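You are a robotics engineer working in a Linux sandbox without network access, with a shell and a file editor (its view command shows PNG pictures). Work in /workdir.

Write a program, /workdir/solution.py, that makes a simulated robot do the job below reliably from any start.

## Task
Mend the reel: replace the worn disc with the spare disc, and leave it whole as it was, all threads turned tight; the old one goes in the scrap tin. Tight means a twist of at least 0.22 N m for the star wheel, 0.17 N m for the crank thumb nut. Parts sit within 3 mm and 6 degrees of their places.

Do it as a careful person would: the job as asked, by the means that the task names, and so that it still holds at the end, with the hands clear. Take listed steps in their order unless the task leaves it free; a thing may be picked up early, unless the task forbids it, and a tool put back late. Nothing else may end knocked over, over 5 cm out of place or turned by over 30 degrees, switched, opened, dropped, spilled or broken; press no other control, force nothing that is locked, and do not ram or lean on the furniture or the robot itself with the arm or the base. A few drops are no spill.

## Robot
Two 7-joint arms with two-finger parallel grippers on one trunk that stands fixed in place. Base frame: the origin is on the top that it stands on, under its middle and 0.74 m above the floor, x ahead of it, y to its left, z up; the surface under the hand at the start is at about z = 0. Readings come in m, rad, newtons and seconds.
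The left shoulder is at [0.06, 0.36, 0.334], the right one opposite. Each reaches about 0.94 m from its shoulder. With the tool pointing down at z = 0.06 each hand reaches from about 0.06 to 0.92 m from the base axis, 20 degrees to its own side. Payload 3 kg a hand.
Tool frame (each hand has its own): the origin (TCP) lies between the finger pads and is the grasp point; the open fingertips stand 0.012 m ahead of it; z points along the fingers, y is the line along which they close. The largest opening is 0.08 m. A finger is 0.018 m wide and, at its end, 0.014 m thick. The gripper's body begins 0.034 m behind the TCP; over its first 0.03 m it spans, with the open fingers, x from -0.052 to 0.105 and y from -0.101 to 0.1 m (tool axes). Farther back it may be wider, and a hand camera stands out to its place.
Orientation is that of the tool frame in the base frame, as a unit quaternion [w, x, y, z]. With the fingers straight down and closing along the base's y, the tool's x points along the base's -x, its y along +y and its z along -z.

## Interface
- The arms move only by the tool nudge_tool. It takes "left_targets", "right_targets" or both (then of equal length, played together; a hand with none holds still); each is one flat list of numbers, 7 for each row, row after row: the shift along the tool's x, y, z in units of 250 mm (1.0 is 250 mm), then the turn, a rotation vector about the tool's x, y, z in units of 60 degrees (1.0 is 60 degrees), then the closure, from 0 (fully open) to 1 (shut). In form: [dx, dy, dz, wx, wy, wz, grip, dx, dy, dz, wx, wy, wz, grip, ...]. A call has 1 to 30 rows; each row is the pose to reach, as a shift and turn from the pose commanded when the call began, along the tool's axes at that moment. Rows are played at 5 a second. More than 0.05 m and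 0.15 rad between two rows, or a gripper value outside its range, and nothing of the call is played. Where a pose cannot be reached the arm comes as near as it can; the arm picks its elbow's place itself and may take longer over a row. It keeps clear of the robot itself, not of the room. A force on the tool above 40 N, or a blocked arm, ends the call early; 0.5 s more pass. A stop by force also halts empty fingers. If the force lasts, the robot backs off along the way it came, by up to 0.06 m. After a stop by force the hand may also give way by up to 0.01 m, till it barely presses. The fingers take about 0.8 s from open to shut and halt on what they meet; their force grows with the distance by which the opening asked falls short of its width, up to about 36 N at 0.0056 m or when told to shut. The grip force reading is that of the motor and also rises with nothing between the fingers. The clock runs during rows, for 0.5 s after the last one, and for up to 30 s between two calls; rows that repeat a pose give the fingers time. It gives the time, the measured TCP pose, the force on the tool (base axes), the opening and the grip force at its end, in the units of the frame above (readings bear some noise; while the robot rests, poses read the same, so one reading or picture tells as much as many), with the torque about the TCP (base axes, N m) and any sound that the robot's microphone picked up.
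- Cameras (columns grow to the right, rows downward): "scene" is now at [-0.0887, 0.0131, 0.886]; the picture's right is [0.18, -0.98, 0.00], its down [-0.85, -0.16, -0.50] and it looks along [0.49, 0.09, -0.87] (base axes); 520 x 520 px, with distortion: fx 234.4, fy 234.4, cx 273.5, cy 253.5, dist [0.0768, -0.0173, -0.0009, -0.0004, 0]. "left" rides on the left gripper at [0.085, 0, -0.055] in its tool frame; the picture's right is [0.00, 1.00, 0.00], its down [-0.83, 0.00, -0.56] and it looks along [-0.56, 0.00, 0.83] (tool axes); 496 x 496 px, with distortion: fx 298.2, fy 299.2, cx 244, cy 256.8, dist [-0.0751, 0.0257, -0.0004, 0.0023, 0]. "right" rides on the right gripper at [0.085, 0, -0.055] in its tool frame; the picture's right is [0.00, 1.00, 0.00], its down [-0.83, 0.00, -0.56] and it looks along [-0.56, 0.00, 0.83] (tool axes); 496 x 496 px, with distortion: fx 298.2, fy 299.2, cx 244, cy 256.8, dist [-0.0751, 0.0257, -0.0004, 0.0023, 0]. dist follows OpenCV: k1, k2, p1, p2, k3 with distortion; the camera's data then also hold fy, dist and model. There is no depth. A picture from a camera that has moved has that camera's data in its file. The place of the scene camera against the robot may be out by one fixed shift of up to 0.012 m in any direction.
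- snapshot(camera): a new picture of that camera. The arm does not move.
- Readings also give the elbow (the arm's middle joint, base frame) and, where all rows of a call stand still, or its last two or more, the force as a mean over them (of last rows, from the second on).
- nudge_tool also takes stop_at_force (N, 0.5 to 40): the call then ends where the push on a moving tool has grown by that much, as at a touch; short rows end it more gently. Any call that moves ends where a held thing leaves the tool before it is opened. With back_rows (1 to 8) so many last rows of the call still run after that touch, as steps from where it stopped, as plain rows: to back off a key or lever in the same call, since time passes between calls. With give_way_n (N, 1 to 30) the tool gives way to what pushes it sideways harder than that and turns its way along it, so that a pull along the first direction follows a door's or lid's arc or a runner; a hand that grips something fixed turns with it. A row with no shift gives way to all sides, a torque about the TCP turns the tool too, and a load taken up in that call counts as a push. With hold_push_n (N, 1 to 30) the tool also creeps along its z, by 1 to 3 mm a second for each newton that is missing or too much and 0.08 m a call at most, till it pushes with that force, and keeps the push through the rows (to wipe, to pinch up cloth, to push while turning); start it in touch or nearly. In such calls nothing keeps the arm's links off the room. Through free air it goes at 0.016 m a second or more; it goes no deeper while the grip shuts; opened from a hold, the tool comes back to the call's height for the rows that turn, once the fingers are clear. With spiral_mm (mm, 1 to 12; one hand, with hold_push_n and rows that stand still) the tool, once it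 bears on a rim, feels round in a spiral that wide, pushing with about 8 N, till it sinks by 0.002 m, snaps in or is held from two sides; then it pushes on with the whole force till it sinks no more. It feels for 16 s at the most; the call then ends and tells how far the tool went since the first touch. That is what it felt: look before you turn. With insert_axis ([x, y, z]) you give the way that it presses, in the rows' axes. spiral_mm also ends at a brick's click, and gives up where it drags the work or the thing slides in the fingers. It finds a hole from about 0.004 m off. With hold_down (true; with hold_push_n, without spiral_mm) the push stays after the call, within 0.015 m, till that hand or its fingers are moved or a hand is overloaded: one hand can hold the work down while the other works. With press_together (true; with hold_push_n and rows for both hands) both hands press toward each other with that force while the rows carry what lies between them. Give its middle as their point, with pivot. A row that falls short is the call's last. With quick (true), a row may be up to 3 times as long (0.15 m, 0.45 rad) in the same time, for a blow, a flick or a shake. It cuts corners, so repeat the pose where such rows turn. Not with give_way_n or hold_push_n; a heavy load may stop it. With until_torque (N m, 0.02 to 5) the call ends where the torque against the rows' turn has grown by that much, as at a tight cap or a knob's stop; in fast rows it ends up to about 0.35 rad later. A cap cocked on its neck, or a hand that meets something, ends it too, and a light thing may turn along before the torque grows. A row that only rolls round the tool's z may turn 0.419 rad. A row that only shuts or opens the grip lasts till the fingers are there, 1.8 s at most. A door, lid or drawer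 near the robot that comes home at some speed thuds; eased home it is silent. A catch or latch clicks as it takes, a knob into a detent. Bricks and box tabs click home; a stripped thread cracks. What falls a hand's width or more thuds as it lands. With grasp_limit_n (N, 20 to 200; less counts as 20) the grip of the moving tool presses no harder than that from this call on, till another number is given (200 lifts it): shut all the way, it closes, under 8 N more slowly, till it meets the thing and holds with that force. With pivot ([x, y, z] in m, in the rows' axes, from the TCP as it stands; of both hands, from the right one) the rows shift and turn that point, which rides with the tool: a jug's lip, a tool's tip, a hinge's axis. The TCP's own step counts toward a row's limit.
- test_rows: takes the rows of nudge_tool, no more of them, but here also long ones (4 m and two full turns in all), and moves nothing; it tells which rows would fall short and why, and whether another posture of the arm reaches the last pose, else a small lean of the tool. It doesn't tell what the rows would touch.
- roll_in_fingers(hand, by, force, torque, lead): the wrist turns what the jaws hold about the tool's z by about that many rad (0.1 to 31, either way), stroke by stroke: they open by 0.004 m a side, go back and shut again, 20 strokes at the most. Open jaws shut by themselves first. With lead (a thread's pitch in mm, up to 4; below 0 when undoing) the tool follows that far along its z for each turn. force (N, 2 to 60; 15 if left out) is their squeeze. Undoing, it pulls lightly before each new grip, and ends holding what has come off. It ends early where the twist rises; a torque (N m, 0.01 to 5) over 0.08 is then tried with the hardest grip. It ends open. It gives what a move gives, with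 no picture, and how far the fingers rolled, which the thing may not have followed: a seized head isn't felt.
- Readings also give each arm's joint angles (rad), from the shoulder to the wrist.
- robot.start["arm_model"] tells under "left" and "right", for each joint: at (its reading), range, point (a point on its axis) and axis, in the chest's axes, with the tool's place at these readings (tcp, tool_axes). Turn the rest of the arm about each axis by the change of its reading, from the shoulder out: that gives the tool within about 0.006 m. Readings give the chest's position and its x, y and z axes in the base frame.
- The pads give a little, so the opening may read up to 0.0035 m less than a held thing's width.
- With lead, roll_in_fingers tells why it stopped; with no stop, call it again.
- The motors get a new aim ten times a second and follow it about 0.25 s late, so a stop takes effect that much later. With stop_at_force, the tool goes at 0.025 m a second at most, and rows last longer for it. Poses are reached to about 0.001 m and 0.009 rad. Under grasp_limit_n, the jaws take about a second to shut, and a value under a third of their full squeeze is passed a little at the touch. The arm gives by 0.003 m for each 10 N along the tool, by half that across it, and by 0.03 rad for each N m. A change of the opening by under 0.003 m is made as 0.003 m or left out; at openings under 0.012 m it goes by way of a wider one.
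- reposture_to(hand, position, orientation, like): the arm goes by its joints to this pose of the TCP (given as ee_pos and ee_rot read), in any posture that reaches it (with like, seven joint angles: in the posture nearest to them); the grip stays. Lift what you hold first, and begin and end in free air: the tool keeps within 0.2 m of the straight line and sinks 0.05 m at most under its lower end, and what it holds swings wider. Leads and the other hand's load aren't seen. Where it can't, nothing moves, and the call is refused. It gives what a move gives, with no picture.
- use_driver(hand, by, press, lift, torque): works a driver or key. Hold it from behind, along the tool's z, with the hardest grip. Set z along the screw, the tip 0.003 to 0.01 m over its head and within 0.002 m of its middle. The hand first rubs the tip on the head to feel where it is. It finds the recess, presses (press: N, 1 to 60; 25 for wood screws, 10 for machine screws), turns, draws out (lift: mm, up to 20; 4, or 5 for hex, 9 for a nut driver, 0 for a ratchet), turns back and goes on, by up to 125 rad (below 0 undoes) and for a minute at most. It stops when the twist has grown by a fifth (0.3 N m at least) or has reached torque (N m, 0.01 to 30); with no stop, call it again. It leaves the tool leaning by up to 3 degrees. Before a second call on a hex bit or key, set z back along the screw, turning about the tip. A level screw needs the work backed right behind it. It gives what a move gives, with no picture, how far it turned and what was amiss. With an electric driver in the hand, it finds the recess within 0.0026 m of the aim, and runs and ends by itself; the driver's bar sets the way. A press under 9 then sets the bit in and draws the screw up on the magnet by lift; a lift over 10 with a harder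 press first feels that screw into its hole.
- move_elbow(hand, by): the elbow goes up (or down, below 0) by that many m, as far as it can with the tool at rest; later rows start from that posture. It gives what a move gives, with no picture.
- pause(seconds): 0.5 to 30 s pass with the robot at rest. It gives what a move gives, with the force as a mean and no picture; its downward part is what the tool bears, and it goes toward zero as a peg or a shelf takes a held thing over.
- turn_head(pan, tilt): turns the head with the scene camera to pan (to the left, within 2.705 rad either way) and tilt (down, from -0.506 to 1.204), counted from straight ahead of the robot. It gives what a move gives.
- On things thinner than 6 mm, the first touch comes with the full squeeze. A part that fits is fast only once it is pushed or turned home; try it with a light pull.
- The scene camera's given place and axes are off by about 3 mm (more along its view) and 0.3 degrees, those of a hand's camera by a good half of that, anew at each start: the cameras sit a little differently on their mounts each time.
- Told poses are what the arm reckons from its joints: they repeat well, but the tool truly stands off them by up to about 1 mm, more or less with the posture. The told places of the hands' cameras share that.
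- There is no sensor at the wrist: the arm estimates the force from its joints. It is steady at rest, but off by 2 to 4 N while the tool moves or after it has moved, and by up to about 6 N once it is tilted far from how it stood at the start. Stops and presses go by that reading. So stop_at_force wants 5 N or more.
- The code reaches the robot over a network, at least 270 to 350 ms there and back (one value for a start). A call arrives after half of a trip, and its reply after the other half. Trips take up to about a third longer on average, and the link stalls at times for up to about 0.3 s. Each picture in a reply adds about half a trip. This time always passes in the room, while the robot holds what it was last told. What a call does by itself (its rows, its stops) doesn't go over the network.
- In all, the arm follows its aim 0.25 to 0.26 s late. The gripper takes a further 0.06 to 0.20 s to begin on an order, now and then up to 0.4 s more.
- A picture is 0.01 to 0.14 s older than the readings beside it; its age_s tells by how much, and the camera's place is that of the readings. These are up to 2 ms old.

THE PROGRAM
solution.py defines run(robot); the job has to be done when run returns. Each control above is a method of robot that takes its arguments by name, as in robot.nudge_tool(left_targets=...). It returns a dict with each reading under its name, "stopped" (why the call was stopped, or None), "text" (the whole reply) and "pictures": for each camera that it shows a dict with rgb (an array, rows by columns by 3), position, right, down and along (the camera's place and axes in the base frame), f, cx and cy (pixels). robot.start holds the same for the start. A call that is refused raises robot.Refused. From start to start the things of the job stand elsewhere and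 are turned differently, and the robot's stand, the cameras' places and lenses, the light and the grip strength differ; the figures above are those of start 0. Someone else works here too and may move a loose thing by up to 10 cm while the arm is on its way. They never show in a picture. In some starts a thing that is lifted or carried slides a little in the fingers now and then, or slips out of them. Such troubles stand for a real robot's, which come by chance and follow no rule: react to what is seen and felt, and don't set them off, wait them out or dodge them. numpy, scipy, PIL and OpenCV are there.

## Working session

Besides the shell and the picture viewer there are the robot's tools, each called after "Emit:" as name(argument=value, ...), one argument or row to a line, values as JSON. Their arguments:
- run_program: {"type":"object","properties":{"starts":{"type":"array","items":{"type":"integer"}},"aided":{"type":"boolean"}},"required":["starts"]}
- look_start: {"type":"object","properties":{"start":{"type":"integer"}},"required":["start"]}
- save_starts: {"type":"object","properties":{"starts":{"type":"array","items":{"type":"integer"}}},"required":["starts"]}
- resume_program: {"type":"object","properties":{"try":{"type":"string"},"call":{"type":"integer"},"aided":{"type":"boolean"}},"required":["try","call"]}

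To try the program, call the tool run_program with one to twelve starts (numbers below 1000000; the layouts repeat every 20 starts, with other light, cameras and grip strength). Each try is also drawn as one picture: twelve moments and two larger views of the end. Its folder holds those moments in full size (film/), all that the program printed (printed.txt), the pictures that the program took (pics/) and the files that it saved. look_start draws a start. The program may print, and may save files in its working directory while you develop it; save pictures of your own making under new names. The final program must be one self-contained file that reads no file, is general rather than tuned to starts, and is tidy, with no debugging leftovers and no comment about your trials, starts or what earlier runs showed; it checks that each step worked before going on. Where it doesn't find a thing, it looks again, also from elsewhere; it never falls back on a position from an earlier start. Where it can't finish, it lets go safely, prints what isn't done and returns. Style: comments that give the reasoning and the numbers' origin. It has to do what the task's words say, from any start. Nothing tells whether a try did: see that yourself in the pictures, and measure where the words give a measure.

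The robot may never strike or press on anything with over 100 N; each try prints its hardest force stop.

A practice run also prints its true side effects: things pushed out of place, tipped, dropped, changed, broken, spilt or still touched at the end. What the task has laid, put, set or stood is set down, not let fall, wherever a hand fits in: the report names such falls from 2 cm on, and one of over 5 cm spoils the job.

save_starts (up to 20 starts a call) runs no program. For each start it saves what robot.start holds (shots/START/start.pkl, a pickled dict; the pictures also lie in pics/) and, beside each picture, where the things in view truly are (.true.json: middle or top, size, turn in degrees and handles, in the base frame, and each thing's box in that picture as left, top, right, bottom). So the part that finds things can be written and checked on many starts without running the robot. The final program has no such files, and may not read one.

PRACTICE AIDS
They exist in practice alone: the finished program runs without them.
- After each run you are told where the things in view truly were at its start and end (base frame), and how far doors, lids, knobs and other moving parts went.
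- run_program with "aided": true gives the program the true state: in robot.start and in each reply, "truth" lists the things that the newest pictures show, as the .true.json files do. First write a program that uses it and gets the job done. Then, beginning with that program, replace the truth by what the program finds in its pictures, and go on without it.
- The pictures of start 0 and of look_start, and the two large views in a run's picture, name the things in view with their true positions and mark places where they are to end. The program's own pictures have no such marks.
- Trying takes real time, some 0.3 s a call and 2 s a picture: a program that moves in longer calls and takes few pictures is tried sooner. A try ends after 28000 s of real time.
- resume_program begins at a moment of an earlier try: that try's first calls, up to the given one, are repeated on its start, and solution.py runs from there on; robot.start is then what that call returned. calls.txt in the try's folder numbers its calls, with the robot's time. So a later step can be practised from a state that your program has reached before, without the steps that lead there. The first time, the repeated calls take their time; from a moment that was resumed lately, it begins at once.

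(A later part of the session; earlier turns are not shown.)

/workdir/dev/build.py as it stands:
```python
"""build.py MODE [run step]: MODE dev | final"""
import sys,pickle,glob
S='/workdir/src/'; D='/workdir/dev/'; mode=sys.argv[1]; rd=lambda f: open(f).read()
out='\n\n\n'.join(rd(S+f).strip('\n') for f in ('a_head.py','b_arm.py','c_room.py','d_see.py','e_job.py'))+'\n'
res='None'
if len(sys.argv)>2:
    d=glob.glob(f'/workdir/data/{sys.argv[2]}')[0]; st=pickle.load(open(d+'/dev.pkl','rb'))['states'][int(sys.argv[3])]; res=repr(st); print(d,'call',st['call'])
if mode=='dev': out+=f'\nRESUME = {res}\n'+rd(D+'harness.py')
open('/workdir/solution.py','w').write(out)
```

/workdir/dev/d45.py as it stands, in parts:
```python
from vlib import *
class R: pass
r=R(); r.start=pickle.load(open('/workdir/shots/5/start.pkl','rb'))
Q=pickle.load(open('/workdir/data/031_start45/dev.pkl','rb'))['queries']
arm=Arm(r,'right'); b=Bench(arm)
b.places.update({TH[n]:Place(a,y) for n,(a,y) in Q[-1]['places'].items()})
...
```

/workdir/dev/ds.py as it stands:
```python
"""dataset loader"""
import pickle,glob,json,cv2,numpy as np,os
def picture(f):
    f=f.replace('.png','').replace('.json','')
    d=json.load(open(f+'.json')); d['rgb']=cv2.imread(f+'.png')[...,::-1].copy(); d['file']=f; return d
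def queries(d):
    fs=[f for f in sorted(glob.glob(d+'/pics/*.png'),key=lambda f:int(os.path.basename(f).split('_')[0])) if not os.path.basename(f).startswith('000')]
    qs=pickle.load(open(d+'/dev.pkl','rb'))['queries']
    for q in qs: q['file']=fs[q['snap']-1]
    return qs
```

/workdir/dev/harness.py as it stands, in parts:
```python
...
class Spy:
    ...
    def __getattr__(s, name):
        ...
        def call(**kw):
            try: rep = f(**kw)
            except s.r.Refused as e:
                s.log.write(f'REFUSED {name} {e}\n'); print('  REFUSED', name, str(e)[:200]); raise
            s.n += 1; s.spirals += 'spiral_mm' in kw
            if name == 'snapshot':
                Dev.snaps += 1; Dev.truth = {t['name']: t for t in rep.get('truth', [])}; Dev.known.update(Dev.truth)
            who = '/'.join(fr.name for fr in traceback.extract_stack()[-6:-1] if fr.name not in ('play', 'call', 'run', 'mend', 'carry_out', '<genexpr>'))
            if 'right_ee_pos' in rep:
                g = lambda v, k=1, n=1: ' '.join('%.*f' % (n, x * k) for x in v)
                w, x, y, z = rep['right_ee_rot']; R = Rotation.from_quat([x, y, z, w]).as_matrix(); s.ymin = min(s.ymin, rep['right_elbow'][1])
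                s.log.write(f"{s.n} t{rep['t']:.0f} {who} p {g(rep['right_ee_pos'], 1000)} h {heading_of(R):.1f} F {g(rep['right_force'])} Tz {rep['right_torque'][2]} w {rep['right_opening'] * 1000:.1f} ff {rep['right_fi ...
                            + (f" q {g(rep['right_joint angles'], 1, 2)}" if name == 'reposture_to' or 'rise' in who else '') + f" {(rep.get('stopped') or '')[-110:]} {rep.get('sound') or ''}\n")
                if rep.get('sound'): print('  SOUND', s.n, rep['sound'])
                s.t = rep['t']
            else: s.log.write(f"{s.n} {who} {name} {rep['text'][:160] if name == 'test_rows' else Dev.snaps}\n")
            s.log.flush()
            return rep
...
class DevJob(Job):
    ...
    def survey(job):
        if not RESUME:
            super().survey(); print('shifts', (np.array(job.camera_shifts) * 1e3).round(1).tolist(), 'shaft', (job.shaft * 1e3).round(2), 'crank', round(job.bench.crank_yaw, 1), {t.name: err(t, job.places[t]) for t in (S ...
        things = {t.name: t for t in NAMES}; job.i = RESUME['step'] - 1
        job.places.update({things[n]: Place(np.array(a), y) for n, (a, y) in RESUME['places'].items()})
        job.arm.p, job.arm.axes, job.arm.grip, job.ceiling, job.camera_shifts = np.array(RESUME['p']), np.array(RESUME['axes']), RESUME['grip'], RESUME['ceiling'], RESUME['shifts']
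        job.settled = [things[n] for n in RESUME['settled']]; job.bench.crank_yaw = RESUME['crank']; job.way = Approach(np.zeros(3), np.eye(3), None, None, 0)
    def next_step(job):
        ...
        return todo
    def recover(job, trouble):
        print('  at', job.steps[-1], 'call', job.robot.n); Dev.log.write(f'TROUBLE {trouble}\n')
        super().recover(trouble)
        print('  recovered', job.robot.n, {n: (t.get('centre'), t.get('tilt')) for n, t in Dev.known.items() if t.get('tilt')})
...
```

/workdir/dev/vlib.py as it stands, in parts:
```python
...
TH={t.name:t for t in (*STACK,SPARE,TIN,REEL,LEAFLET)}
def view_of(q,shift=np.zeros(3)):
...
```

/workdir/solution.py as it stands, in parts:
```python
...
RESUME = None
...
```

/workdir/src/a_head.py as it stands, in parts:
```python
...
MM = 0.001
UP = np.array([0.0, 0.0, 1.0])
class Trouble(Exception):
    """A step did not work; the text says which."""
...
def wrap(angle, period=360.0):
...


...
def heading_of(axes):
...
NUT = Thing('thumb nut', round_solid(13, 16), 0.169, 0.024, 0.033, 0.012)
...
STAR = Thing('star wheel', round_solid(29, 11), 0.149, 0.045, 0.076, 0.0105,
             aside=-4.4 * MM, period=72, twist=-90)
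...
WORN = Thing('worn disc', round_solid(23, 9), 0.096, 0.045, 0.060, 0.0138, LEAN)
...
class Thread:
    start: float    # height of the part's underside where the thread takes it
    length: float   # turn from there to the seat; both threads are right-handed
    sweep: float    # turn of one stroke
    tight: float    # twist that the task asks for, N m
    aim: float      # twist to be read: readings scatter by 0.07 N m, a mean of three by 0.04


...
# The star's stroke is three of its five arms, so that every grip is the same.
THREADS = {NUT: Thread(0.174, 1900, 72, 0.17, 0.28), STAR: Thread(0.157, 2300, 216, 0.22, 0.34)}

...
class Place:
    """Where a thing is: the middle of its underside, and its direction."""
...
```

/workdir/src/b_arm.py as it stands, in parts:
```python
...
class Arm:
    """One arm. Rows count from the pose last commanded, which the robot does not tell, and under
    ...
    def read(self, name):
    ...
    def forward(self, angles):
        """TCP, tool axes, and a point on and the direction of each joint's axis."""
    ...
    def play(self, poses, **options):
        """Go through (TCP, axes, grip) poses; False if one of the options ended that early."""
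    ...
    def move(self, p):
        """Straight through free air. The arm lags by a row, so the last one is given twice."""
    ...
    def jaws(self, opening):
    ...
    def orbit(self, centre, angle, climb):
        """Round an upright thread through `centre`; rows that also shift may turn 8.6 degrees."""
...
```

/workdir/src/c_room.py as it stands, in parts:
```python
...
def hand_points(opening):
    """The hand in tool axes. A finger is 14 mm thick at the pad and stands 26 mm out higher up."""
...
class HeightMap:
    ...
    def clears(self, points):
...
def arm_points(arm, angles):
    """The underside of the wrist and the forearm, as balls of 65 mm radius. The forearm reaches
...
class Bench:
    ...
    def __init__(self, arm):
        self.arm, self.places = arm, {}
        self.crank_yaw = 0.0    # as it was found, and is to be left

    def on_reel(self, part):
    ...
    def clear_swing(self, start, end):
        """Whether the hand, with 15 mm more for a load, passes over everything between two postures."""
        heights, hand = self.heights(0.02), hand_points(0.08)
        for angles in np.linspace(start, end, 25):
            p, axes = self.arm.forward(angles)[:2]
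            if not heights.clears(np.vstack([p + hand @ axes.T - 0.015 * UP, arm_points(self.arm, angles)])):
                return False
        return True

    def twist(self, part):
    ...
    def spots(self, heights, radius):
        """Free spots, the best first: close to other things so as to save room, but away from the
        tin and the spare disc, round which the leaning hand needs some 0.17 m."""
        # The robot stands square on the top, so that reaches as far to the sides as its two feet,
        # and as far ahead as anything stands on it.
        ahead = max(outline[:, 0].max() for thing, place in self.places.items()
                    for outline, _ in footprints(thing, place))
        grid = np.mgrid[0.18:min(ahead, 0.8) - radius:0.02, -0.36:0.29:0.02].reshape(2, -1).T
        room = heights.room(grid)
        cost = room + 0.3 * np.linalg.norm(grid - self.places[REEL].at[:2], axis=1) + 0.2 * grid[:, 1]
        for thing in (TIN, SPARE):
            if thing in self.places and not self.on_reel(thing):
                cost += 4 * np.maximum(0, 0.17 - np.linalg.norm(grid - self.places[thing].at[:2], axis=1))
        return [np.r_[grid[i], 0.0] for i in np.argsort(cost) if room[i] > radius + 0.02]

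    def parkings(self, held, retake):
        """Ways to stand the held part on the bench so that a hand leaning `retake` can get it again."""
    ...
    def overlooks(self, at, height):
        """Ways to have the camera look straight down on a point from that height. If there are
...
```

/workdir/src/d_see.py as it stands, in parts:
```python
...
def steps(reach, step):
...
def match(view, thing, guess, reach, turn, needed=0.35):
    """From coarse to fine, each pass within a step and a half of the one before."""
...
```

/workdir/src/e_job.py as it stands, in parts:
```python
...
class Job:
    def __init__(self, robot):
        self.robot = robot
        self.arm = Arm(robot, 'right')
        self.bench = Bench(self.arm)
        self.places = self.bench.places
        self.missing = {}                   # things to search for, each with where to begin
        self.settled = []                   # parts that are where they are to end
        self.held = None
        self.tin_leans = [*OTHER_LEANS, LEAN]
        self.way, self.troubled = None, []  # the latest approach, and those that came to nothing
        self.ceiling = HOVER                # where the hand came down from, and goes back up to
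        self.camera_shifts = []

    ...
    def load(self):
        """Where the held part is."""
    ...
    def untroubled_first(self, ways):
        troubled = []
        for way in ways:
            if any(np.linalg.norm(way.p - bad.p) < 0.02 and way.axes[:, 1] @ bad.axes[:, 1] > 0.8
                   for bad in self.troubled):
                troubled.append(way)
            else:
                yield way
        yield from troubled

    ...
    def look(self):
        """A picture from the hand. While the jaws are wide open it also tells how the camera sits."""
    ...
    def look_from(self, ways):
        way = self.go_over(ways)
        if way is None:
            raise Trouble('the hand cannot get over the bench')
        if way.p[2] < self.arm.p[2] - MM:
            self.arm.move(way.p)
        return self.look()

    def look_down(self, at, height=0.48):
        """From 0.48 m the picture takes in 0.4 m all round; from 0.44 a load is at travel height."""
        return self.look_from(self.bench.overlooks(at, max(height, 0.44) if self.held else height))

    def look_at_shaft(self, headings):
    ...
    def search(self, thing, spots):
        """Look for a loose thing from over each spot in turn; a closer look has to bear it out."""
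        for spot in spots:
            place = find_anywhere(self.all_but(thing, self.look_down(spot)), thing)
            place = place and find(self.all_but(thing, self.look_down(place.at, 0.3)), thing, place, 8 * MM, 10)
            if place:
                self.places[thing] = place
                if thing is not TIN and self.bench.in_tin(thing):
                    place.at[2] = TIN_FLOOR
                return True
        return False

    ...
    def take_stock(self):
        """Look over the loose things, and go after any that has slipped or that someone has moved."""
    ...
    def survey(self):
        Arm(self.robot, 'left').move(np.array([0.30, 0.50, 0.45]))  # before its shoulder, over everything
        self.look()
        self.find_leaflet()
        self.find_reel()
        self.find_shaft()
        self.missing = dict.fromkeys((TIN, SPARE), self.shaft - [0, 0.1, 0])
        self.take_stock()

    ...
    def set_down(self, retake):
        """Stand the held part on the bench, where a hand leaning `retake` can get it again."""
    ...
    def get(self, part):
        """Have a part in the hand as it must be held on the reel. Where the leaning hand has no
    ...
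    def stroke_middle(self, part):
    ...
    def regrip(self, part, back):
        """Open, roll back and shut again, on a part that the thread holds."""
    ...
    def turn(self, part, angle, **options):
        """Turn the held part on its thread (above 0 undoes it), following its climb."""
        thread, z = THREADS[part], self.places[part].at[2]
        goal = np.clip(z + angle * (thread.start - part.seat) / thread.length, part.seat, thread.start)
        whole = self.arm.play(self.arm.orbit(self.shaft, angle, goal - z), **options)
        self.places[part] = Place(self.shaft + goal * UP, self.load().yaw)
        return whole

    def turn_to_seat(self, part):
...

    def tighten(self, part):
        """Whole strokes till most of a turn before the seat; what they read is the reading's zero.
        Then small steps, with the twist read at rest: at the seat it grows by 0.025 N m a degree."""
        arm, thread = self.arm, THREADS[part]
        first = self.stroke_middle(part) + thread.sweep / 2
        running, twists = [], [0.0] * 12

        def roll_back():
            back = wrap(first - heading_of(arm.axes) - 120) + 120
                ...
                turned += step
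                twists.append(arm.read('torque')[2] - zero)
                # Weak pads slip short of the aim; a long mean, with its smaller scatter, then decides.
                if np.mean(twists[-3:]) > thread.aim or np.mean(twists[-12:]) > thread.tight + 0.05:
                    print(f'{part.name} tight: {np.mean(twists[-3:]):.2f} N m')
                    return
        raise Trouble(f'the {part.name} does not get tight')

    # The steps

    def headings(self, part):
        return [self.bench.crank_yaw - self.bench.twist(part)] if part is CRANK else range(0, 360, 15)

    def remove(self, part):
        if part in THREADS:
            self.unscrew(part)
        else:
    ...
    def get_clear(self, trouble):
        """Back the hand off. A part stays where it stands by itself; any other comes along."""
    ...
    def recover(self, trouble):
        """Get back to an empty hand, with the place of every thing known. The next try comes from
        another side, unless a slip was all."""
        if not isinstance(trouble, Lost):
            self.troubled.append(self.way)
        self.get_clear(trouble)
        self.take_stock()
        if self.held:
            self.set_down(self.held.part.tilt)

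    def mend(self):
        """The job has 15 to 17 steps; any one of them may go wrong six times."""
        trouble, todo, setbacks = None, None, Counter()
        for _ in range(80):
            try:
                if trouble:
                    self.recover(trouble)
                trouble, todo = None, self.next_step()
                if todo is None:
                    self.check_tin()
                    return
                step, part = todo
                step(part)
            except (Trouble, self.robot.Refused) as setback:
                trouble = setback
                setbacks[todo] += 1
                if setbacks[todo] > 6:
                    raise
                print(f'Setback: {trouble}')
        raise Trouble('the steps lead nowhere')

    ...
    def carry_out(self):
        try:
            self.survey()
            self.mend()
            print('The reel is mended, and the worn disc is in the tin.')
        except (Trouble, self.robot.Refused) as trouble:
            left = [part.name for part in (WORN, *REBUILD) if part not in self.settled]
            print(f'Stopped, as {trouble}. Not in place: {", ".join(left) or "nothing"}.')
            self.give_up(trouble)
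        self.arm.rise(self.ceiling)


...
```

```bash
cd /workdir/dev && sed -n 1,20p v9.py; cat > v13.py <<'E'
from vlib import *
import time,sys
from collections import defaultdict
sh=pickle.load(open('shifts.pkl','rb'))
R=defaultdict(list); t0=time.time()
for d in sorted(glob.glob('/workdir/data/0*')):
    for q in queries(d):
        if q['kind']!='near' or not q['true'] or not(q['held'] and q['held'][0]==q['thing']): continue
        s0=q['shift'] if 'shift' in q else [v for k,v in sh.items() if k.split('/')[-1]==d.split('/')[-1]][0]
        th=TH[q['thing']]; v=view_of(q,s0); g=Place(*q['guess']); t=Place(*q['true']); ax=q['hand'][1]
        ray=(g.at-v.eye)/np.linalg.norm(g.at-v.eye); ts=np.arange(-8,8.1,1)
        s,g2=match(v,th,g,6*MM,10,0.2 if 0 else 0.35)
        res=[match(v,th,Place(g2.at+k*MM*ray,g2.yaw),1.0*MM,1) for k in ts]; sc=np.array([r[0] for r in res]); b=res[sc.argmax()][1]
        e2=ax.T@(g2.at-t.at)*1e3; e3=ax.T@(b.at-t.at)*1e3
        R[th.name].append([d[-7:],q['snap'],round(q['hand'][0][2]*1e3),round(s,2),round(sc.max(),2),ts[sc.argmax()],e2.round(1),e3.round(1)])
for k in R:
    print(k)
    for r in R[k]: print('   ',*r)
print(time.time()-t0)
E
python v13.py
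```

```text
from vlib import *
from collections import defaultdict
sh=pickle.load(open('/workdir/dev/shifts.pkl','rb'))
NAMES = {NUT: 'crank thumb nut', CRANK: 'reel crank', STAR: 'star wheel', SLEEVE: 'spacer sleeve', COVER: 'drag cover', PLATE: 'pressure plate',WORN: 'worn disc', SPARE: 'spare disc', TIN: 'scrap tin'}
def true_place(thing,T):
    t=T.get(NAMES[thing])
    if not t: return None
    c=np.array(t['centre'],float); c-=spin(t['yaw'])@[{CRANK:0.0125,STAR:0.00235}.get(thing,0),0,0]; c[2]=t['foot_top_z'][0]; return Place(c,t['yaw'])
def colour(v,th,pl):
    m=np.zeros(v.open.shape,np.uint8)
    for b in bodies_of(th,pl): cv2.fillConvexPoly(m,cv2.convexHull(np.rint(v.project(b)).astype(np.int32)),1)
    out=(cv2.dilate(m,np.ones((31,31)))>cv2.dilate(m,np.ones((9,9))))&(v.open>0); ins=(m>0)&(v.open>0)
    return np.median(v.tone[ins].mean(1))-np.median(v.tone[out].mean(1)),np.median(v.warmth[ins])-np.median(v.warmth[out])
if __name__=='__main__':
  pos=defaultdict(list); neg=defaultdict(list); rng=np.random.default_rng(0)
  for d in sh:
    for q in queries(d)[1::2]:
        v=view_of(q,sh[d]); P={th:true_place(th,q['truth']) for th in NAMES}
        if q['held']: continue
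        for th,t in P.items():
thumb nut
    start18 9 205 0.63 0.63 0.0 [-1.1 -0.2  0. ] [-1.1 -0.2  0. ]
    start18 83 15 0.64 0.64 0.0 [ 0.1 -1.1  0. ] [ 0.1 -1.1  0. ]
    start18 84 206 0.65 0.65 0.0 [-0.7 -0.8 -0.3] [-0.7 -0.8 -0.3]
    start29 9 206 0.62 0.63 1.0 [-0.4  0.3  0.4] [-1.3  0.3  1. ]
    start29 98 15 0.56 0.56 1.0 [0.1 0.  0. ] [-0.7 -0.1  0.6]
    start29 99 205 0.6 0.65 1.0 [-0.4  0.4 -0.2] [-1.4  0.3  0.4]
    start34 10 205 0.6 0.66 1.0 [-0.4  0.4  0.1] [-1.2  0.4  0.7]
    start34 79 15 0.64 0.71 1.0 [ 1.9  0.1 -0. ] [1.  0.1 0.6]
    start34 80 205 0.62 0.66 1.0 [-0.3  0.1  0.2] [-1.2  0.3  0.8]
    _start7 10 205 0.62 0.62 0.0 [-0.4  0.2  0.1] [-0.4  0.2  0.1]
    _start7 74 15 0.65 0.66 0.0 [-0.2  0.3  0. ] [-0.1  0.3  0. ]
    _start7 75 205 0.68 0.68 0.0 [-0.5  0.3  0.2] [-0.5  0.3  0.2]
    start40 10 205 0.64 0.64 0.0 [-0.3  0.8  0.6] [-0.3  0.8  0.6]
    start40 61 16 0.54 0.61 -2.0 [-0.1  1.4  0. ] [ 1.5  0.9 -1.3]
    start40 62 205 0.61 0.64 1.0 [-0.1  0.4  0.1] [-1.   0.4  0.7]
    start41 10 206 0.66 0.67 1.0 [-0.3  0.3 -0.4] [-1.   0.4  0.2]
    start55 10 206 0.66 0.67 1.0 [-0.9  0.4  0.6] [-1.7  0.6  1.3]
    start55 65 15 0.67 0.67 0.0 [ 0.2 -0.1 -0. ] [ 0.2 -0.1 -0. ]
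    start55 66 205 0.63 0.68 1.0 [-0.6  0.5 -0. ] [-1.3  0.5  0.6]
crank
    start18 12 204 0.44 0.44 0.0 [ 0.4 -0.4 -0.1] [ 0.4 -0.4 -0.1]
    start18 77 14 0.49 0.49 0.0 [1.  0.5 0. ] [1.  0.5 0. ]
    start18 78 204 0.41 0.42 -1.0 [-0.7  0.1  0.1] [-0.3 -0.  -0.5]
    start29 18 203 0.41 0.41 0.0 [-0.   0.2  0.1] [-0.   0.2  0.1]
    start29 92 13 0.49 0.49 0.0 [-0.4 -0.2  0. ] [-0.4 -0.2  0. ]
    start29 93 203 0.39 0.42 -1.0 [ 0.2 -0.2  0.4] [ 0.6 -0.2 -0.2]
    start34 13 204 0.35 0.45 1.0 [ 0.7 -0.3  0.3] [ 0.5 -0.2  0.9]
    start34 73 14 0.29 0.42 1.0 [ 1.   0.7 -0. ] [0.4 0.8 0.6]
    start34 74 203 0.35 0.49 1.0 [ 0.4  0.8 -0.7] [ 0.1  0.7 -0.1]
    _start7 13 203 0.45 0.45 0.0 [0.7 0.1 0.5] [0.7 0.1 0.5]
    _start7 68 14 0.4 0.4 0.0 [0.1 0.1 0. ] [0.1 0.1 0. ]
    _start7 69 204 0.43 0.43 0.0 [ 0.4 -0.5 -0.1] [ 0.4 -0.5 -0.1]
    start40 12 204 0.47 0.47 0.0 [0.9 0.4 0.1] [0.9 0.4 0.1]
    start40 55 14 0.45 0.45 0.0 [0.2 0.9 0. ] [0.3 0.8 0. ]
    start40 56 204 0.44 0.45 0.0 [0.4 0.7 0.1] [0.4 0.7 0.1]
    start41 12 204 0.45 0.45 0.0 [ 0.3 -0.2 -0.1] [ 0.3 -0.2 -0.1]
    start41 66 13 0.47 0.47 0.0 [ 0.   0.2 -0. ] [ 0.   0.2 -0. ]
    start41 67 203 0.24 0.44 3.0 [ 3.4  0.3 -2.7] [ 0.9  0.2 -0.8]
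    start55 12 203 0.49 0.49 0.0 [0.1 0.5 0.1] [0.1 0.5 0.1]
    start55 59 14 0.46 0.46 0.0 [ 0.8 -0.1 -0. ] [ 0.8 -0.1 -0. ]
    start55 60 204 0.47 0.47 0.0 [ 0.3  0.4 -0.2] [ 0.3  0.4 -0.2]
star wheel
    start18 16 204 0.49 0.49 1.0 [ 0.1 -0.3 -0.5] [-0.8 -0.3  0.1]
    start18 71 14 0.39 0.43 2.0 [-0.7 -0.  -0. ] [-2.3 -0.2  1.3]
    start18 72 204 0.43 0.44 1.0 [-0.9 -0.3  0.3] [-1.8 -0.3  0.9]
    start29 22 204 0.42 0.44 1.0 [-0.8  0.4 -0. ] [-1.6  0.4  0.6]
    start29 86 13 0.37 0.39 2.0 [-0.9  0.2  0. ] [-2.5  0.1  1.3]
    start29 87 204 0.36 0.38 2.0 [-0.5  0.1 -0.1] [-2.1  0.3  1.2]
    start34 17 205 0.5 0.53 1.0 [-0.7  0.1 -0.7] [-1.6 -0.  -0.1]
    start34 67 13 0.37 0.41 2.0 [ 0.7 -0.2 -0. ] [-1.  -0.4  1.3]
    start34 68 203 0.53 0.53 0.0 [-1.   0.8  0.4] [-1.   0.8  0.4]
    _start7 17 204 0.48 0.5 -1.0 [-1.2  0.2 -0.2] [-0.3  0.2 -0.8]
    _start7 62 13 0.48 0.48 1.0 [-0.2  0.3 -0. ] [-1.1  0.2  0.6]
    _start7 63 204 0.44 0.46 2.0 [-0.5 -0.3 -0.6] [-2.2 -0.3  0.6]
    start40 15 204 0.5 0.5 0.0 [-1.2  0.4  0.3] [-1.2  0.4  0.3]
    start40 50 14 0.42 0.44 1.0 [-0.3 -1.3 -0. ] [-1.1 -1.4  0.6]
    start40 51 203 0.45 0.45 1.0 [-1.8 -0.5  0.5] [-2.6 -0.5  1.1]
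    start41 15 203 0.53 0.53 0.0 [-0.1  0.2 -0.3] [-0.1  0.2 -0.3]
    start41 61 13 0.41 0.42 1.0 [-1.5  0.4 -0. ] [-2.3  0.3  0.6]
    start41 62 203 0.52 0.52 0.0 [-0.5  0.4  0.1] [-0.5  0.4  0.1]
    start55 15 204 0.53 0.53 0.0 [-0.4  0.7 -0.2] [-0.4  0.7 -0.2]
    start55 54 14 0.43 0.45 1.0 [-0.9 -0.3 -0. ] [-1.8 -0.4  0.6]
    start55 55 204 0.54 0.54 1.0 [-0.   0.2 -0.2] [-0.8  0.2  0.5]
sleeve
    start18 19 206 0.54 0.65 2.0 [ 0.7 -0.2 -0.8] [-1.3 -0.1  0.5]
    start18 65 15 0.64 0.66 1.0 [-0.6 -0.4  0. ] [-1.6 -0.4  0.6]
    start18 66 205 0.65 0.69 1.0 [-0.8 -0.3  0.2] [-1.6 -0.3  0.8]
    start29 25 205 0.56 0.63 2.0 [-0.4  0.4 -0.2] [-2.2  0.4  1.1]
    start29 80 15 0.59 0.61 1.0 [-0.5  0.3 -0. ] [-1.5  0.2  0.6]
    start29 81 205 0.65 0.7 1.0 [-0.2  0.4  0.3] [-1.1  0.3  0.9]
    start34 20 205 0.52 0.69 3.0 [ 1.4 -0.6 -0.2] [-1.5 -0.7  1.7]
    start34 61 15 0.59 0.69 2.0 [ 1.2 -0.4  0. ] [-0.7 -0.4  1.3]
    start34 62 205 0.7 0.77 2.0 [-0.7  0.3  0.1] [-2.5  0.3  1.4]
    _start7 20 205 0.46 0.52 2.0 [-0.4  0.6 -0.1] [-2.3  0.5  1.2]
    _start7 56 16 0.62 0.64 1.0 [-0.7  0.1  0. ] [-1.7  0.1  0.6]
    _start7 57 206 0.51 0.54 1.0 [-0.7 -0.  -0.1] [-1.6 -0.1  0.5]
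    start40 17 205 0.62 0.66 1.0 [-1.2  0.  -0.7] [-2.1  0.  -0. ]
    start40 45 15 0.64 0.64 1.0 [-1.5  0.5  0. ] [-2.4  0.4  0.7]
    start40 46 205 0.57 0.58 1.0 [-1.1  0.2  0.3] [-2.   0.4  1. ]
    start41 17 206 0.51 0.57 2.0 [-1.1 -0.4 -0.9] [-2.9 -0.4  0.4]
    start41 56 15 0.6 0.61 1.0 [-0.9 -0.1 -0. ] [-1.9 -0.1  0.6]
    start41 57 205 0.78 0.82 1.0 [-0.5  0.5  0.3] [-1.4  0.5  0.9]
    start55 17 205 0.71 0.76 1.0 [-0.5  0.2  0.3] [-1.4  0.2  0.9]
    start55 49 15 0.67 0.68 1.0 [-0.4  0.3 -0. ] [-1.3  0.3  0.6]
    start55 50 205 0.77 0.78 1.0 [-1.6  0.1  0. ] [-2.4  0.1  0.6]
cover
    start18 22 240 0.61 0.61 0.0 [-0.2 -0.4 -0.5] [-0.2 -0.4 -0.5]
    start18 59 18 0.69 0.69 0.0 [-0.2 -0.2 -0.2] [-0.2 -0.2 -0.2]
    start18 60 208 0.58 0.61 1.0 [-0.3 -0.4 -0.8] [-1.2 -0.5 -0.3]
    start29 28 220 0.51 0.52 -1.0 [-0.3 -0.3  0.1] [ 0.6 -0.1 -0.4]
    start29 74 17 0.6 0.6 0.0 [-0.5 -0.2 -0.5] [-0.5 -0.2 -0.5]
    start29 75 208 0.53 0.53 0.0 [-0.2  0.5 -0.8] [-0.2  0.5 -0.8]
    start34 23 220 0.51 0.61 1.0 [ 0.4  0.3 -0.3] [-0.5  0.7  0.2]
    start34 55 17 0.65 0.65 0.0 [0.5 1.1 0.5] [0.5 1.1 0.5]
    start34 56 207 0.63 0.63 0.0 [-0.9  1.1  0.6] [-0.9  1.1  0.6]
    _start7 23 207 0.57 0.58 1.0 [-0.6 -0.  -0.1] [-1.5 -0.2  0.3]
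    _start7 50 17 0.64 0.64 0.0 [-0.1 -0.4 -0.1] [-0.1 -0.4 -0.1]
    _start7 51 207 0.56 0.61 1.0 [-0.3 -0.1 -0.6] [-1.3 -0.3 -0.2]
    start40 19 217 0.56 0.66 1.0 [-0.2  0.3 -0.3] [-1.1  0.1  0.1]
    start40 40 17 0.64 0.64 0.0 [-0.1 -0.  -0.1] [-0.1 -0.  -0.1]
    start40 41 207 0.63 0.63 0.0 [-0.5  0.7 -0.1] [-0.5  0.7 -0.1]
    start41 19 220 0.62 0.62 -1.0 [ 0.5 -0.2 -0.6] [ 1.5  0.  -1. ]
    start41 51 17 0.59 0.61 -1.0 [-0.9 -0.4 -0.9] [ 0.1 -0.5 -1.3]
    start41 52 207 0.56 0.66 -1.0 [-0.3 -0.6  0.4] [ 0.7 -0.4 -0. ]
    start55 19 221 0.63 0.64 0.0 [ 0.5  0.1 -0.1] [ 0.5  0.2 -0.1]
    start55 44 17 0.66 0.66 0.0 [ 0.1 -0.7  0.1] [ 0.1 -0.7  0.1]
    start55 45 207 0.63 0.63 0.0 [-0.   0.4  0. ] [-0.   0.4  0. ]
pressure plate
    start18 25 229 0.7 0.72 1.0 [-0.9 -0.7 -0.5] [-1.7 -0.7  0.1]
    start18 53 17 0.66 0.66 0.0 [-0.4 -0.2 -0.4] [-0.4 -0.2 -0.4]
    start18 54 207 0.69 0.69 0.0 [-0.6 -0.3  0.1] [-0.6 -0.3  0.1]
    start29 31 238 0.6 0.6 0.0 [-0.6 -0.1 -0.6] [-0.6 -0.1 -0.6]
    start29 54 16 0.7 0.71 0.0 [-0.7 -0.6 -0.7] [-0.7 -0.5 -0.7]
    start29 55 206 0.59 0.59 0.0 [-0.5  0.2 -0.9] [-0.5  0.2 -0.9]
    start29 68 17 0.73 0.73 0.0 [-0.1 -0.1 -0.1] [-0.1 -0.1 -0.1]
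    start29 69 207 0.48 0.56 -2.0 [-1.1 -0.8  0.1] [ 0.2 -0.7 -1.4]
    start34 26 206 0.57 0.62 1.0 [-0.2  0.3  0.3] [-0.9  0.4  1.1]
    start34 49 16 0.67 0.67 1.0 [ 0.3 -1.   0.3] [-0.5 -1.   0.9]
    start34 50 206 0.58 0.64 1.0 [0.2 0.8 0.4] [-0.5  0.8  1.1]
    _start7 26 239 0.66 0.75 1.0 [-0.2 -0.4 -0.4] [-1.  -0.4  0.2]
    _start7 44 16 0.75 0.75 0.0 [-0.1  0.5 -0.1] [-0.1  0.5 -0.1]
    _start7 45 206 0.66 0.72 1.0 [-0.   0.1 -0.2] [-0.9  0.1  0.3]
    start40 21 206 0.64 0.69 1.0 [ 0.2  0.3 -0.4] [-0.6  0.3  0.2]
    start40 35 16 0.7 0.7 0.0 [-0.3  0.7 -0.3] [-0.3  0.7 -0.3]
    start40 36 206 0.7 0.71 1.0 [-0.2  0.7 -0.3] [-1.   0.7  0.3]
    start41 21 206 0.66 0.66 0.0 [ 0.2 -0.5  0.4] [ 0.2 -0.5  0.4]
    start41 39 16 0.65 0.65 -1.0 [-1.  -0.3 -1. ] [-0.2 -0.3 -1.6]
    start41 46 16 0.66 0.66 -1.0 [-0.8  0.1 -0.8] [-0.  -0.1 -1.4]
    start41 47 206 0.68 0.68 0.0 [ 0.3 -0.3  0.4] [ 0.3 -0.3  0.4]
    start55 21 205 0.61 0.65 1.0 [0.1 0.2 0.4] [-0.7  0.2  1. ]
    start55 39 16 0.72 0.73 0.0 [-0.2 -0.3 -0.2] [-0.2 -0.3 -0.2]
    start55 40 206 0.63 0.66 1.0 [-0.2  0.3  0.3] [-0.9  0.3  1. ]
worn disc
    start18 28 206 0.52 0.64 2.0 [-0.  -0.3 -0.4] [-1.9 -0.1  0.5]
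    start18 33 17 0.51 0.56 1.0 [-0.2 -0.1 -0.1] [-1.2 -0.1  0.5]
    start18 38 17 0.63 0.63 0.0 [-0.1 -0.1 -0. ] [-0.1 -0.1 -0. ]
    start29 34 246 0.47 0.47 0.0 [-0.1  0.   0.2] [-0.1  0.   0.2]
    start34 29 206 0.55 0.59 2.0 [0.4 0.9 0.4] [-1.5  1.   1.3]
    start34 34 16 0.58 0.62 1.0 [ 0.2 -0.9  0.1] [-0.6 -0.9  0.7]
    _start7 29 243 0.64 0.7 2.0 [ 0.3  0.3 -0.1] [-1.6  0.3  0.7]
    start40 23 244 0.59 0.67 2.0 [0.3 0.7 0.4] [-1.6  0.6  1.3]
    start41 23 206 0.61 0.65 1.0 [ 0.6 -0.   0.2] [-0.4 -0.1  0.6]
    start41 27 17 0.62 0.68 1.0 [-1.4 -0.9 -0. ] [-2.2 -0.9  0.6]
    start55 23 246 0.57 0.6 1.0 [0.1 0.8 0.5] [-0.9  0.8  1. ]
spare disc
    start18 47 16 0.72 0.72 0.0 [-0.1  0.5 -0.1] [-0.   0.6 -0. ]
    start18 48 206 0.64 0.65 -1.0 [-0.4 -0.3 -0.6] [ 0.5 -0.3 -1.1]
    start29 43 17 0.39 0.4 1.0 [-0.2  0.2  0. ] [-0.8  0.2  0.6]
    start29 48 16 0.7 0.7 0.0 [0.2 0.1 0.2] [0.2 0.1 0.2]
    start29 49 206 0.53 0.56 -1.0 [-0.3  0.  -0.2] [ 0.5 -0.1 -0.8]
    start34 43 16 0.67 0.67 0.0 [-0.3 -0.8 -0.3] [-0.3 -0.8 -0.3]
    start34 44 206 0.51 0.61 -1.0 [-0.2 -0.9 -0.2] [ 0.6 -0.8 -0.8]
    _start7 38 16 0.71 0.71 0.0 [-0.5 -0.1 -0.5] [-0.5 -0.1 -0.5]
    _start7 39 206 0.57 0.59 -1.0 [-0.7 -0.1 -0.4] [ 0.1  0.  -1. ]
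    start40 30 16 0.63 0.63 0.0 [0.3 0.  0.3] [0.3 0.  0.3]
    start40 31 206 0.53 0.67 -2.0 [-0.5  0.6 -0.4] [ 1.2  0.7 -1.5]
    start41 34 16 0.62 0.7 -1.0 [ 0.3 -0.6  0.3] [ 1.2 -0.6 -0.2]
    start41 35 206 0.55 0.65 -1.0 [0.3 0.4 0.2] [ 1.2  0.3 -0.4]
    start55 30 16 0.62 0.62 0.0 [-0.1 -0.1 -0.1] [-0.1 -0.1 -0.1]
    start55 34 17 0.68 0.71 -1.0 [-0.4 -0.1 -0.4] [ 0.4 -0.2 -1. ]
    start55 35 207 0.56 0.65 -1.0 [0.4 0.4 0.4] [ 1.1  0.4 -0.3]
86.45247173309326
```

```bash
cd /workdir/dev && cat v11.py; grep -h "anywhere\|find crank" ../data/031*/trace.txt | grep -v "tilt 94" | awk '{print $1,$2,$3,$4,$5,$6,$7}' | head -70
```

```text
from vlib import *
import time
np.set_printoptions(suppress=True)
for i in range(20):
    st=pickle.load(open(f'/workdir/shots/{i}/start.pkl','rb'))
    T={t['name']:t for f in glob.glob(f'/workdir/shots/{i}/pics/*.true.json') for t in json.load(open(f))['things']}
    w,x,y,z=st['right_ee_rot']; hand=(np.array(st['right_ee_pos']),Rotation.from_quat([x,y,z,w]).as_matrix(),st['right_opening'])
    sh=camera_shift(View(st['pictures']['right']),*hand)
    v=View(st['pictures']['right'],hand[1]@sh).without(b for piece in FINGER for b in on_both_fingers(piece,*hand))
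    c=T['drag cover']; reel=Place(np.array(c['centre'])*[1,1,0],c['yaw'])
    t0=time.time(); L=find_anywhere(View(st['pictures']['scene']),LEAFLET); t1=time.time()
    v=v.without(bodies_of(REEL,reel)+bodies_of(LEAFLET,L)+[b for p in STACK for b in bodies_of(p,Place(reel.at+p.seat*UP,reel.yaw))])
    TL=T.get("leaflet"); out=[f"{i} {t1-t0:.0f}s {np.linalg.norm((L.at-TL['centre'])[:2])*1e3 if TL else -1:.0f}"]
    for th,n in((TIN,'troll scrap'),(SPARE,'spare disc'),(NUT,0),(SLEEVE,0),(STAR,0)):
        spots=grid((0.12, 0.97), (-0.42, 0.45), 0.06); spots = spots[np.linalg.norm((spots - v.eye)[:, :2], axis=1) < 0.75 * v.eye[2]]
        t=(T.get(n) or T.get('scrap tin')) if n else None; c=np.array(t.get('centre',t.get('top')))*[1,1,0] if t else np.zeros(3)
        C=candidates(v,th,spots,0.03,1.0); tr=[s for s,p in C if np.linalg.norm(p.at-c)<0.015]; fa=[(s,p) for s,p in C if np.linalg.norm(p.at-c)>=0.015]
        out.append(f"{th.name[:6]} true {max(tr) if tr else 0:.2f} false {fa[0][0]:.2f} {np.round(v.colour(bodies_of(th,fa[0][1])),1)}")
    print(' | '.join(out))
anywhere leaflet snap 1 [0.55, 0.53, 0.28]
anywhere reel snap 3 [0.35, 0.14, 0.13]
find crank snap 4 score 0.52 moved
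find crank snap 5 score 0.51 moved
anywhere scrap tin snap 6 [0.63, 0.29,
anywhere spare disc snap 8 [0.65, 0.2,
find crank snap 12 score 0.47 moved
find crank snap 13 score 0.53 moved
find crank snap 53 score 0.53 moved
find crank snap 54 score 0.49 moved
find crank snap 55 score 0.45 moved
find crank snap 56 score 0.44 moved
find crank snap 57 score 0.52 moved
find crank snap 58 score 0.52 moved
find crank snap 64 score 0.46 moved
anywhere leaflet snap 1 [0.53, 0.53, 0.52]
anywhere reel snap 3 [0.32, 0.15, 0.15]
find crank snap 4 score 0.47 moved
find crank snap 5 score 0.47 moved
anywhere scrap tin snap 6 [0.41, 0.4,
anywhere spare disc snap 8 [0.59, 0.59,
find crank snap 12 score 0.45 moved
find crank snap 13 score 0.56 moved
find crank snap 41 score 0.54 moved
anywhere pressure plate snap 42 [0.57, 0.22,
find crank snap 64 score 0.57 moved
find crank snap 65 score 0.46 moved
find crank snap 66 score 0.47 moved
find crank snap 67 score 0.24 moved
anywhere scrap tin snap 69 [0.22, 0.18,
anywhere scrap tin snap 70 [0.28, 0.22,
anywhere scrap tin snap 71 [0.67, 0.67,
anywhere scrap tin snap 73 [0.43, 0.24,
anywhere scrap tin snap 75 [0.6, 0.34,
anywhere scrap tin snap 77 [0.25, 0.25,
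anywhere scrap tin snap 78 [0.38, 0.26,
anywhere scrap tin snap 80 [0.49, 0.32,
anywhere crank snap 82 [0.25, 0.24, 0.22]
anywhere crank snap 83 [0.23, 0.23, 0.21]
anywhere crank snap 88 [0.28, 0.27, 0.25]
anywhere crank snap 89 [0.26, 0.26, 0.23]
anywhere crank snap 90 [0.26, 0.24, 0.24]
anywhere crank snap 95 [0.25, 0.23, 0.19]
anywhere crank snap 97 [0.25, 0.25, 0.25]
anywhere crank snap 98 [0.26, 0.26, 0.25]
anywhere crank snap 99 [0.27, 0.26, 0.26]
anywhere crank snap 102 [0.27, 0.26, 0.24]
anywhere crank snap 103 [0.24, 0.24, 0.24]
anywhere crank snap 104 [0.25, 0.25, 0.25]
anywhere crank snap 112 [0.23, 0.22, 0.22]
anywhere crank snap 115 [0.27, 0.26, 0.23]
anywhere crank snap 118 [0.27, 0.27, 0.27]
anywhere crank snap 125 [0.28, 0.28, 0.25]
anywhere leaflet snap 1 [0.63, 0.33, 0.32]
anywhere reel snap 3 [0.35, 0.16, 0.15]
find crank snap 4 score 0.49 moved
anywhere leaflet snap 1 [0.62, 0.61, 0.29]
anywhere reel snap 3 [0.34, 0.13, 0.11]
find crank snap 4 score 0.50 moved
find crank snap 5 score 0.47 moved
anywhere scrap tin snap 6 [0.57, 0.37,
anywhere spare disc snap 8 [0.58, 0.58,
find crank snap 12 score 0.49 moved
find crank snap 13 score 0.57 moved
find crank snap 57 score 0.56 moved
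find crank snap 58 score 0.48 moved
find crank snap 59 score 0.46 moved
find crank snap 60 score 0.47 moved
find crank snap 61 score 0.50 moved
find crank snap 62 score 0.51 moved
```

```bash
cd /workdir && cp -r src src_031 && python - <<'E'
import re
def sub(f,a,b):
    s=open(f).read(); assert s.count(a)==1,(f,a,s.count(a)); open(f,'w').write(s.replace(a,b))
A,C,D,J=('src/'+n for n in('a_head.py','c_room.py','d_see.py','e_job.py'))
sub(A,"""    tight: float    # twist that the task asks for, N m
    aim: float      # twist to be read: readings scatter by 0.07 N m, a mean of three by 0.04
""","""    tight: float    # twist that the task asks for, N m
""")
sub(A,"THREADS = {NUT: Thread(0.174, 1900, 72, 0.17, 0.28), STAR: Thread(0.157, 2300, 216, 0.22, 0.34)}",
      "THREADS = {NUT: Thread(0.174, 1915, 72, 0.17), STAR: Thread(0.157, 2170, 216, 0.22)}")
sub(C,"""        self.crank_yaw = 0.0    # as it was found, and is to be left
""","""        self.crank_yaw = None   # as it was found, and is to be left
        self.troubled = []      # approaches that came to nothing
""")
sub(C,'''        """Whether the hand, with 15 mm more for a load, passes over everything between two postures."""
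        heights, hand = self.heights(0.02), hand_points(0.08)
        for angles in np.linspace(start, end, 25):
            p, axes = self.arm.forward(angles)[:2]
            if not heights.clears(np.vstack([p + hand @ axes.T - 0.015 * UP, arm_points(self.arm, angles)])):
                return False
        return True
''','''        """Whether the hand, with 15 mm more for a load, passes over everything between two postures.
        It may start within the margin, if it leaves that at once and for good."""
        heights, hand, clear = self.heights(0.02), hand_points(0.08), []
        for angles in np.linspace(start, end, 25):
            p, axes = self.arm.forward(angles)[:2]
            clear.append(heights.clears(np.vstack([p + hand @ axes.T - 0.015 * UP, arm_points(self.arm, angles)])))
        return clear[3] and clear == sorted(clear)
''')
sub(C,"""                cost += 4 * np.maximum(0, 0.17 - np.linalg.norm(grid - self.places[thing].at[:2], axis=1))
""","""                cost += 4 * np.maximum(0, 0.17 - np.linalg.norm(grid - self.places[thing].at[:2], axis=1))
        for way in self.troubled[-2:]:      # something may have been moved there
            cost += np.linalg.norm(grid - way.p[:2], axis=1) < 0.1
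""")
sub(J,"""        self.way, self.troubled = None, []  # the latest approach, and those that came to nothing
""","""        self.way = None                     # the latest approach
""")
sub(J,"for bad in self.troubled):","for bad in self.bench.troubled):")
sub(J,'''        """From 0.48 m the picture takes in 0.4 m all round; from 0.44 a load is at travel height."""
        return self.look_from(self.bench.overlooks(at, max(height, 0.44) if self.held else height))
''','''        """From 0.48 m the picture takes in 0.4 m all round."""
        return self.look_from(self.bench.overlooks(at, height))
''')
sub(J,"thing, place, 8 * MM, 10)\n","thing, place, 8 * MM, 10, 0.33)\n")
sub(J,'''        Arm(self.robot, 'left').move(np.array([0.30, 0.50, 0.45]))  # before its shoulder, over everything
        self.look()
''','''        self.look()
''')
sub(J,'''        thread, z = THREADS[part], self.places[part].at[2]
        goal = np.clip(z + angle * (thread.start - part.seat) / thread.length, part.seat, thread.start)
        whole = self.arm.play(self.arm.orbit(self.shaft, angle, goal - z), **options)
        self.places[part] = Place(self.shaft + goal * UP, self.load().yaw)
        return whole
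''','''        arm, thread, z = self.arm, THREADS[part], self.places[part].at[2]
        halfway = heading_of(arm.axes) + angle / 2

        def height(turn):
            return np.clip(z + turn * (thread.start - part.seat) / thread.length, part.seat, thread.start)

        whole = arm.play(arm.orbit(self.shaft, angle, height(angle) - z), **options)
        made = angle / 2 + wrap(heading_of(arm.axes) - halfway)
        self.places[part] = Place(self.shaft + height(made) * UP, self.load().yaw)
        return whole
''')
s=open(J).read(); i=s.index('    def tighten(self, part):'); j=s.index('    # The steps')
s=s[:i]+'''    def nip_up(self, part):
        """Small steps, read at rest, till the twist is well over what is asked or the pads slip.
        At the seat it grows by 0.025 N m a degree or more."""
        readings = [self.arm.read('torque')[2]]
        for _ in range(12):
            self.turn(part, -3)
            readings.append(self.arm.read('torque')[2])
            if np.mean(readings[-2:]) > readings[0] + THREADS[part].tight + 0.1:
                return

    def released_twist(self, part):
        """The torque reading drifts by 0.1 N m and more as the arm moves, but hardly at rest. So
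        the twist is what it drops by when only the jaws open; that errs by about 0.06 N m."""
        loaded = self.arm.read('torque')[2]
        self.arm.jaws(part.opening)
        return loaded - self.arm.read('torque')[2]

    def tighten(self, part):
        """Whole strokes till just before the seat, then short ones till the twist is there."""
        thread, twists = THREADS[part], [0.0] * 3
        first = self.stroke_middle(part) + thread.sweep / 2
        for _ in range(int(thread.length / thread.sweep) + 14):
            back = wrap(first - heading_of(self.arm.axes) - 120) + 120
            self.regrip(part, back - wrap(back, part.period) if part.period else back)
            free = min(self.turn_to_seat(part) - 15, thread.sweep)
            if free < 6:
                self.nip_up(part)
            elif self.turn(part, -free, until_torque=0.5):
                continue
            twists.append(self.released_twist(part))
            # One measure must pass the mark by twice its error; a mean of several needs less.
            if any(np.mean(twists[-count:]) > thread.tight + 0.12 / count for count in (1, 2, 3)):
                break
        else:
            raise Trouble(f'the {part.name} does not get tight')
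        if self.places[part].at[2] > part.seat + 2 * MM:
            raise Trouble(f'the {part.name} binds above its seat')
        print(f'The {part.name} is tight at {max(twists):.2f} N m.')

'''+s[j:]
open(J,'w').write(s)
sub(J,'''        if not isinstance(trouble, Lost):
            self.troubled.append(self.way)
        self.get_clear(trouble)
        self.take_stock()
        if self.held:
            self.set_down(self.held.part.tilt)
''','''        if self.way and not isinstance(trouble, Lost):
            self.bench.troubled.append(self.way)
        self.get_clear(trouble)
        if self.held:
            self.set_down(0 if self.held.part is WORN else self.held.part.tilt)
        self.take_stock()
''')
sub(J,'''                    self.recover(trouble)
                trouble, todo''','''                    self.recover(trouble)
                if self.bench.crank_yaw is None:
                    self.survey()
                trouble, todo''')
sub(J,'''            self.survey()
            self.mend()
''','''            # The left hand waits before its shoulder, over everything.
            Arm(self.robot, 'left').move(np.array([0.30, 0.50, 0.45]))
            self.mend()
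''')
H='dev/harness.py'
sub(H,"print('  at', job.steps[-1], 'call'","print('  at', job.steps[-1:], 'call'")
sub(H,"job.bench.crank_yaw = RESUME['crank'];","job.bench.crank_yaw = RESUME['crank'];")
sub(H,"""    def recover(job, trouble):""","""    def released_twist(job, part):
        t = super().released_twist(part); print(f'  twist {part.name} {t:.2f} to seat {job.turn_to_seat(part):.0f} call {job.robot.n}'); return t
    def recover(job, trouble):""")
sub(H,"""            if name == 'snapshot':""","""            if rep.get('stopped') and 'left the tool' in rep['stopped']: print('  SLIP', s.n, np.round(rep['right_ee_pos'], 3), name)
            if name == 'snapshot':""")
E
grep -n "left'" src/e_job.py; python dev/build.py final && python dev/lint.py
```

```text
624:            Arm(self.robot, 'left').move(np.array([0.30, 0.50, 0.45]))
```

```bash
cd /workdir && python dev/build.py dev && python dev/lint.py | head; cd dev && python d45.py | head -3
```

```text
{'leaflet': (array([0.65042296, 0.02133331, 0.        ]), np.float64(-95.85414518221482)), 'reel': (array([0.355     , 0.10115385, 0.        ]), np.float64(-90.0)), 'thumb nut': (array([0.355     , 0.10115385, 0.169     ]), np.float64(-90.0)), 'crank': (array([0.355     , 0.10115385, 0.161     ]), np.float64(-90.0)), 'star wheel': (array([0.355     , 0.10115385, 0.149     ]), np.float64(-90.0)), 'sleeve': (array([0.355     , 0.10115385, 0.133     ]), np.float64(-90.0)), 'cover': (array([0.355     , 0.10115385, 0.097     ]), np.float64(-90.0)), 'pressure plate': (array([0.355     , 0.10115385, 0.105     ]), np.float64(-90.0)), 'worn disc': (array([0.355     , 0.10115385, 0.096     ]), np.float64(-90.0))}
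180 [0.395 0.101 0.34 ] A........................
270 [0.355 0.141 0.34 ] AA.......................
```

```bash
cd /workdir && python dev/build.py dev 031_start40 12; head -5 runs/031_start40/calls.txt; sed -n 395,400p runs/031_start40/calls.txt | cut -c1-150
```

```text
/workdir/data/031_start40 call 397
1 3.0 s nudge_tool
2 3.4 s snapshot
3 13.1 s reposture_to
4 13.4 s test_rows
5 13.8 s snapshot
395 858.7 s nudge_tool
396 863.1 s nudge_tool
397 863.4 s snapshot
398 865.5 s nudge_tool
399 871.9 s reposture_to
400 872.2 s test_rows
```

Emit:
resume_program(
  try="031_start40",
  call=397,
  aided=true,
)

```text
start 40: the program ran to its end; ended at 1330 s after 228 calls; force stops 0; side effects: none; picture: runs/032_start40/film.png
truly, at the start (base frame, m): spare disc middle [0.291, -0.066, 0.005], turned 71.0 degrees; drag cover middle [0.352, 0.1, 0.115], turned -90.0 degrees; reel crank middle [0.352, 0.087, 0.18], turned -90.0 degrees; star wheel middle [0.352, 0.098, 0.154], turned -90.0 degrees; crank thumb nut middle [0.352, 0.1, 0.177], turned -90.0 degrees; troll scrap top [0.417, -0.176, 0.004], turned -106.0 degrees; leaflet middle [0.576, 0.19, 0.133], turned -92.0 degrees
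truly, at the end (base frame, m): drag cover middle [0.352, 0.1, 0.115], turned -90.0 degrees; spacer sleeve middle [0.352, 0.1, 0.141], turned -81.0 degrees; reel crank middle [0.352, 0.087, 0.18], turned -90.0 degrees; star wheel middle [0.35, 0.101, 0.154], turned 139.0 degrees; crank thumb nut middle [0.352, 0.1, 0.177], turned -12.0 degrees; worn disc middle [0.415, -0.177, 0.009], turned 143.0 degrees; troll scrap top [0.417, -0.176, 0.004], turned -106.0 degrees; scrap tin middle [0.417, -0.176, 0.014], turned -106.0 degrees; leaflet middle [0.576, 0.19, 0.133], turned -92.0 degrees
  twist star wheel 0.72 to seat 0 call 61
The star wheel is tight at 0.72 N m.
  twist thumb nut 0.00 to seat 0 call 196
  twist thumb nut 0.12 to seat 0 call 204
  twist thumb nut 0.54 to seat 0 call 215
The thumb nut is tight at 0.54 N m.
The reel is mended, and the worn disc is in the tin.
END ['15 None None c219 t1318 sp0'] calls 228 t 1329.7 cpu 4 elbow y -0.3501 shaft [351.63  99.8 ] low {'star wheel': 0.35, 'crank': 0.39, 'thumb nut': 0.54, 'scrap tin': 0.45, 'worn disc': 0.81}
```

```bash
cd /workdir; sed -n '/nip_up/,$p' runs/032_start40/trace.txt | grep -E "nip_up|released" | awk '{print $1,$3,$7,$9,$15}' | sed 's/fit.tighten.//; s/tighten.tighten.//' | tr '\n' ';' | cut -c1-2500; python dev/build.py dev
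```

```text
53 nip_up/turn 162.5 32.7 -0.05;54 nip_up/turn 162.5 29.5 0.08;55 nip_up/turn 162.5 26.7 0.01;56 nip_up/turn 162.2 23.5 0.14;57 nip_up/turn 162.2 20.7 0.02;58 nip_up/turn 162.2 17.6 0.02;59 nip_up/turn 162.3 15.5 0.4;60 nip_up/turn 162.3 13.1 0.69;61 tighten/released_twist/released_twist/jaws 162.4 11.4 -0.03;190 nip_up/turn 183.3 -57.1 0.02;191 nip_up/turn 183.2 -60.1 0.2;192 nip_up/turn 183.2 -63.1 0.03;193 nip_up/turn 183.2 -65.9 0.1;194 nip_up/turn 183.2 -69.1 0.16;195 nip_up/turn 183.2 -71.9 0.16;196 tighten/released_twist/released_twist/jaws 183.2 -71.9 0.16;199 nip_up/turn 183.4 -57.1 -0.04;200 nip_up/turn 183.4 -60.3 -0.08;201 nip_up/turn 183.4 -62.9 0.08;202 nip_up/turn 183.4 -65.8 0.14;203 nip_up/turn 183.4 -68.8 0.17;204 tighten/released_twist/released_twist/jaws 183.4 -69.3 0.05;207 nip_up/turn 183.3 -56.6 0.19;208 nip_up/turn 183.3 -59.8 0.1;209 nip_up/turn 183.3 -62.8 0.14;210 nip_up/turn 183.3 -65.6 0.27;211 nip_up/turn 183.3 -68.7 0.01;212 nip_up/turn 183.4 -71.4 0.2;213 nip_up/turn 183.4 -74.5 0.35;214 nip_up/turn 183.4 -77.3 0.5;215 tighten/released_twist/released_twist/jaws 184.1 -78.0 -0.04;
```

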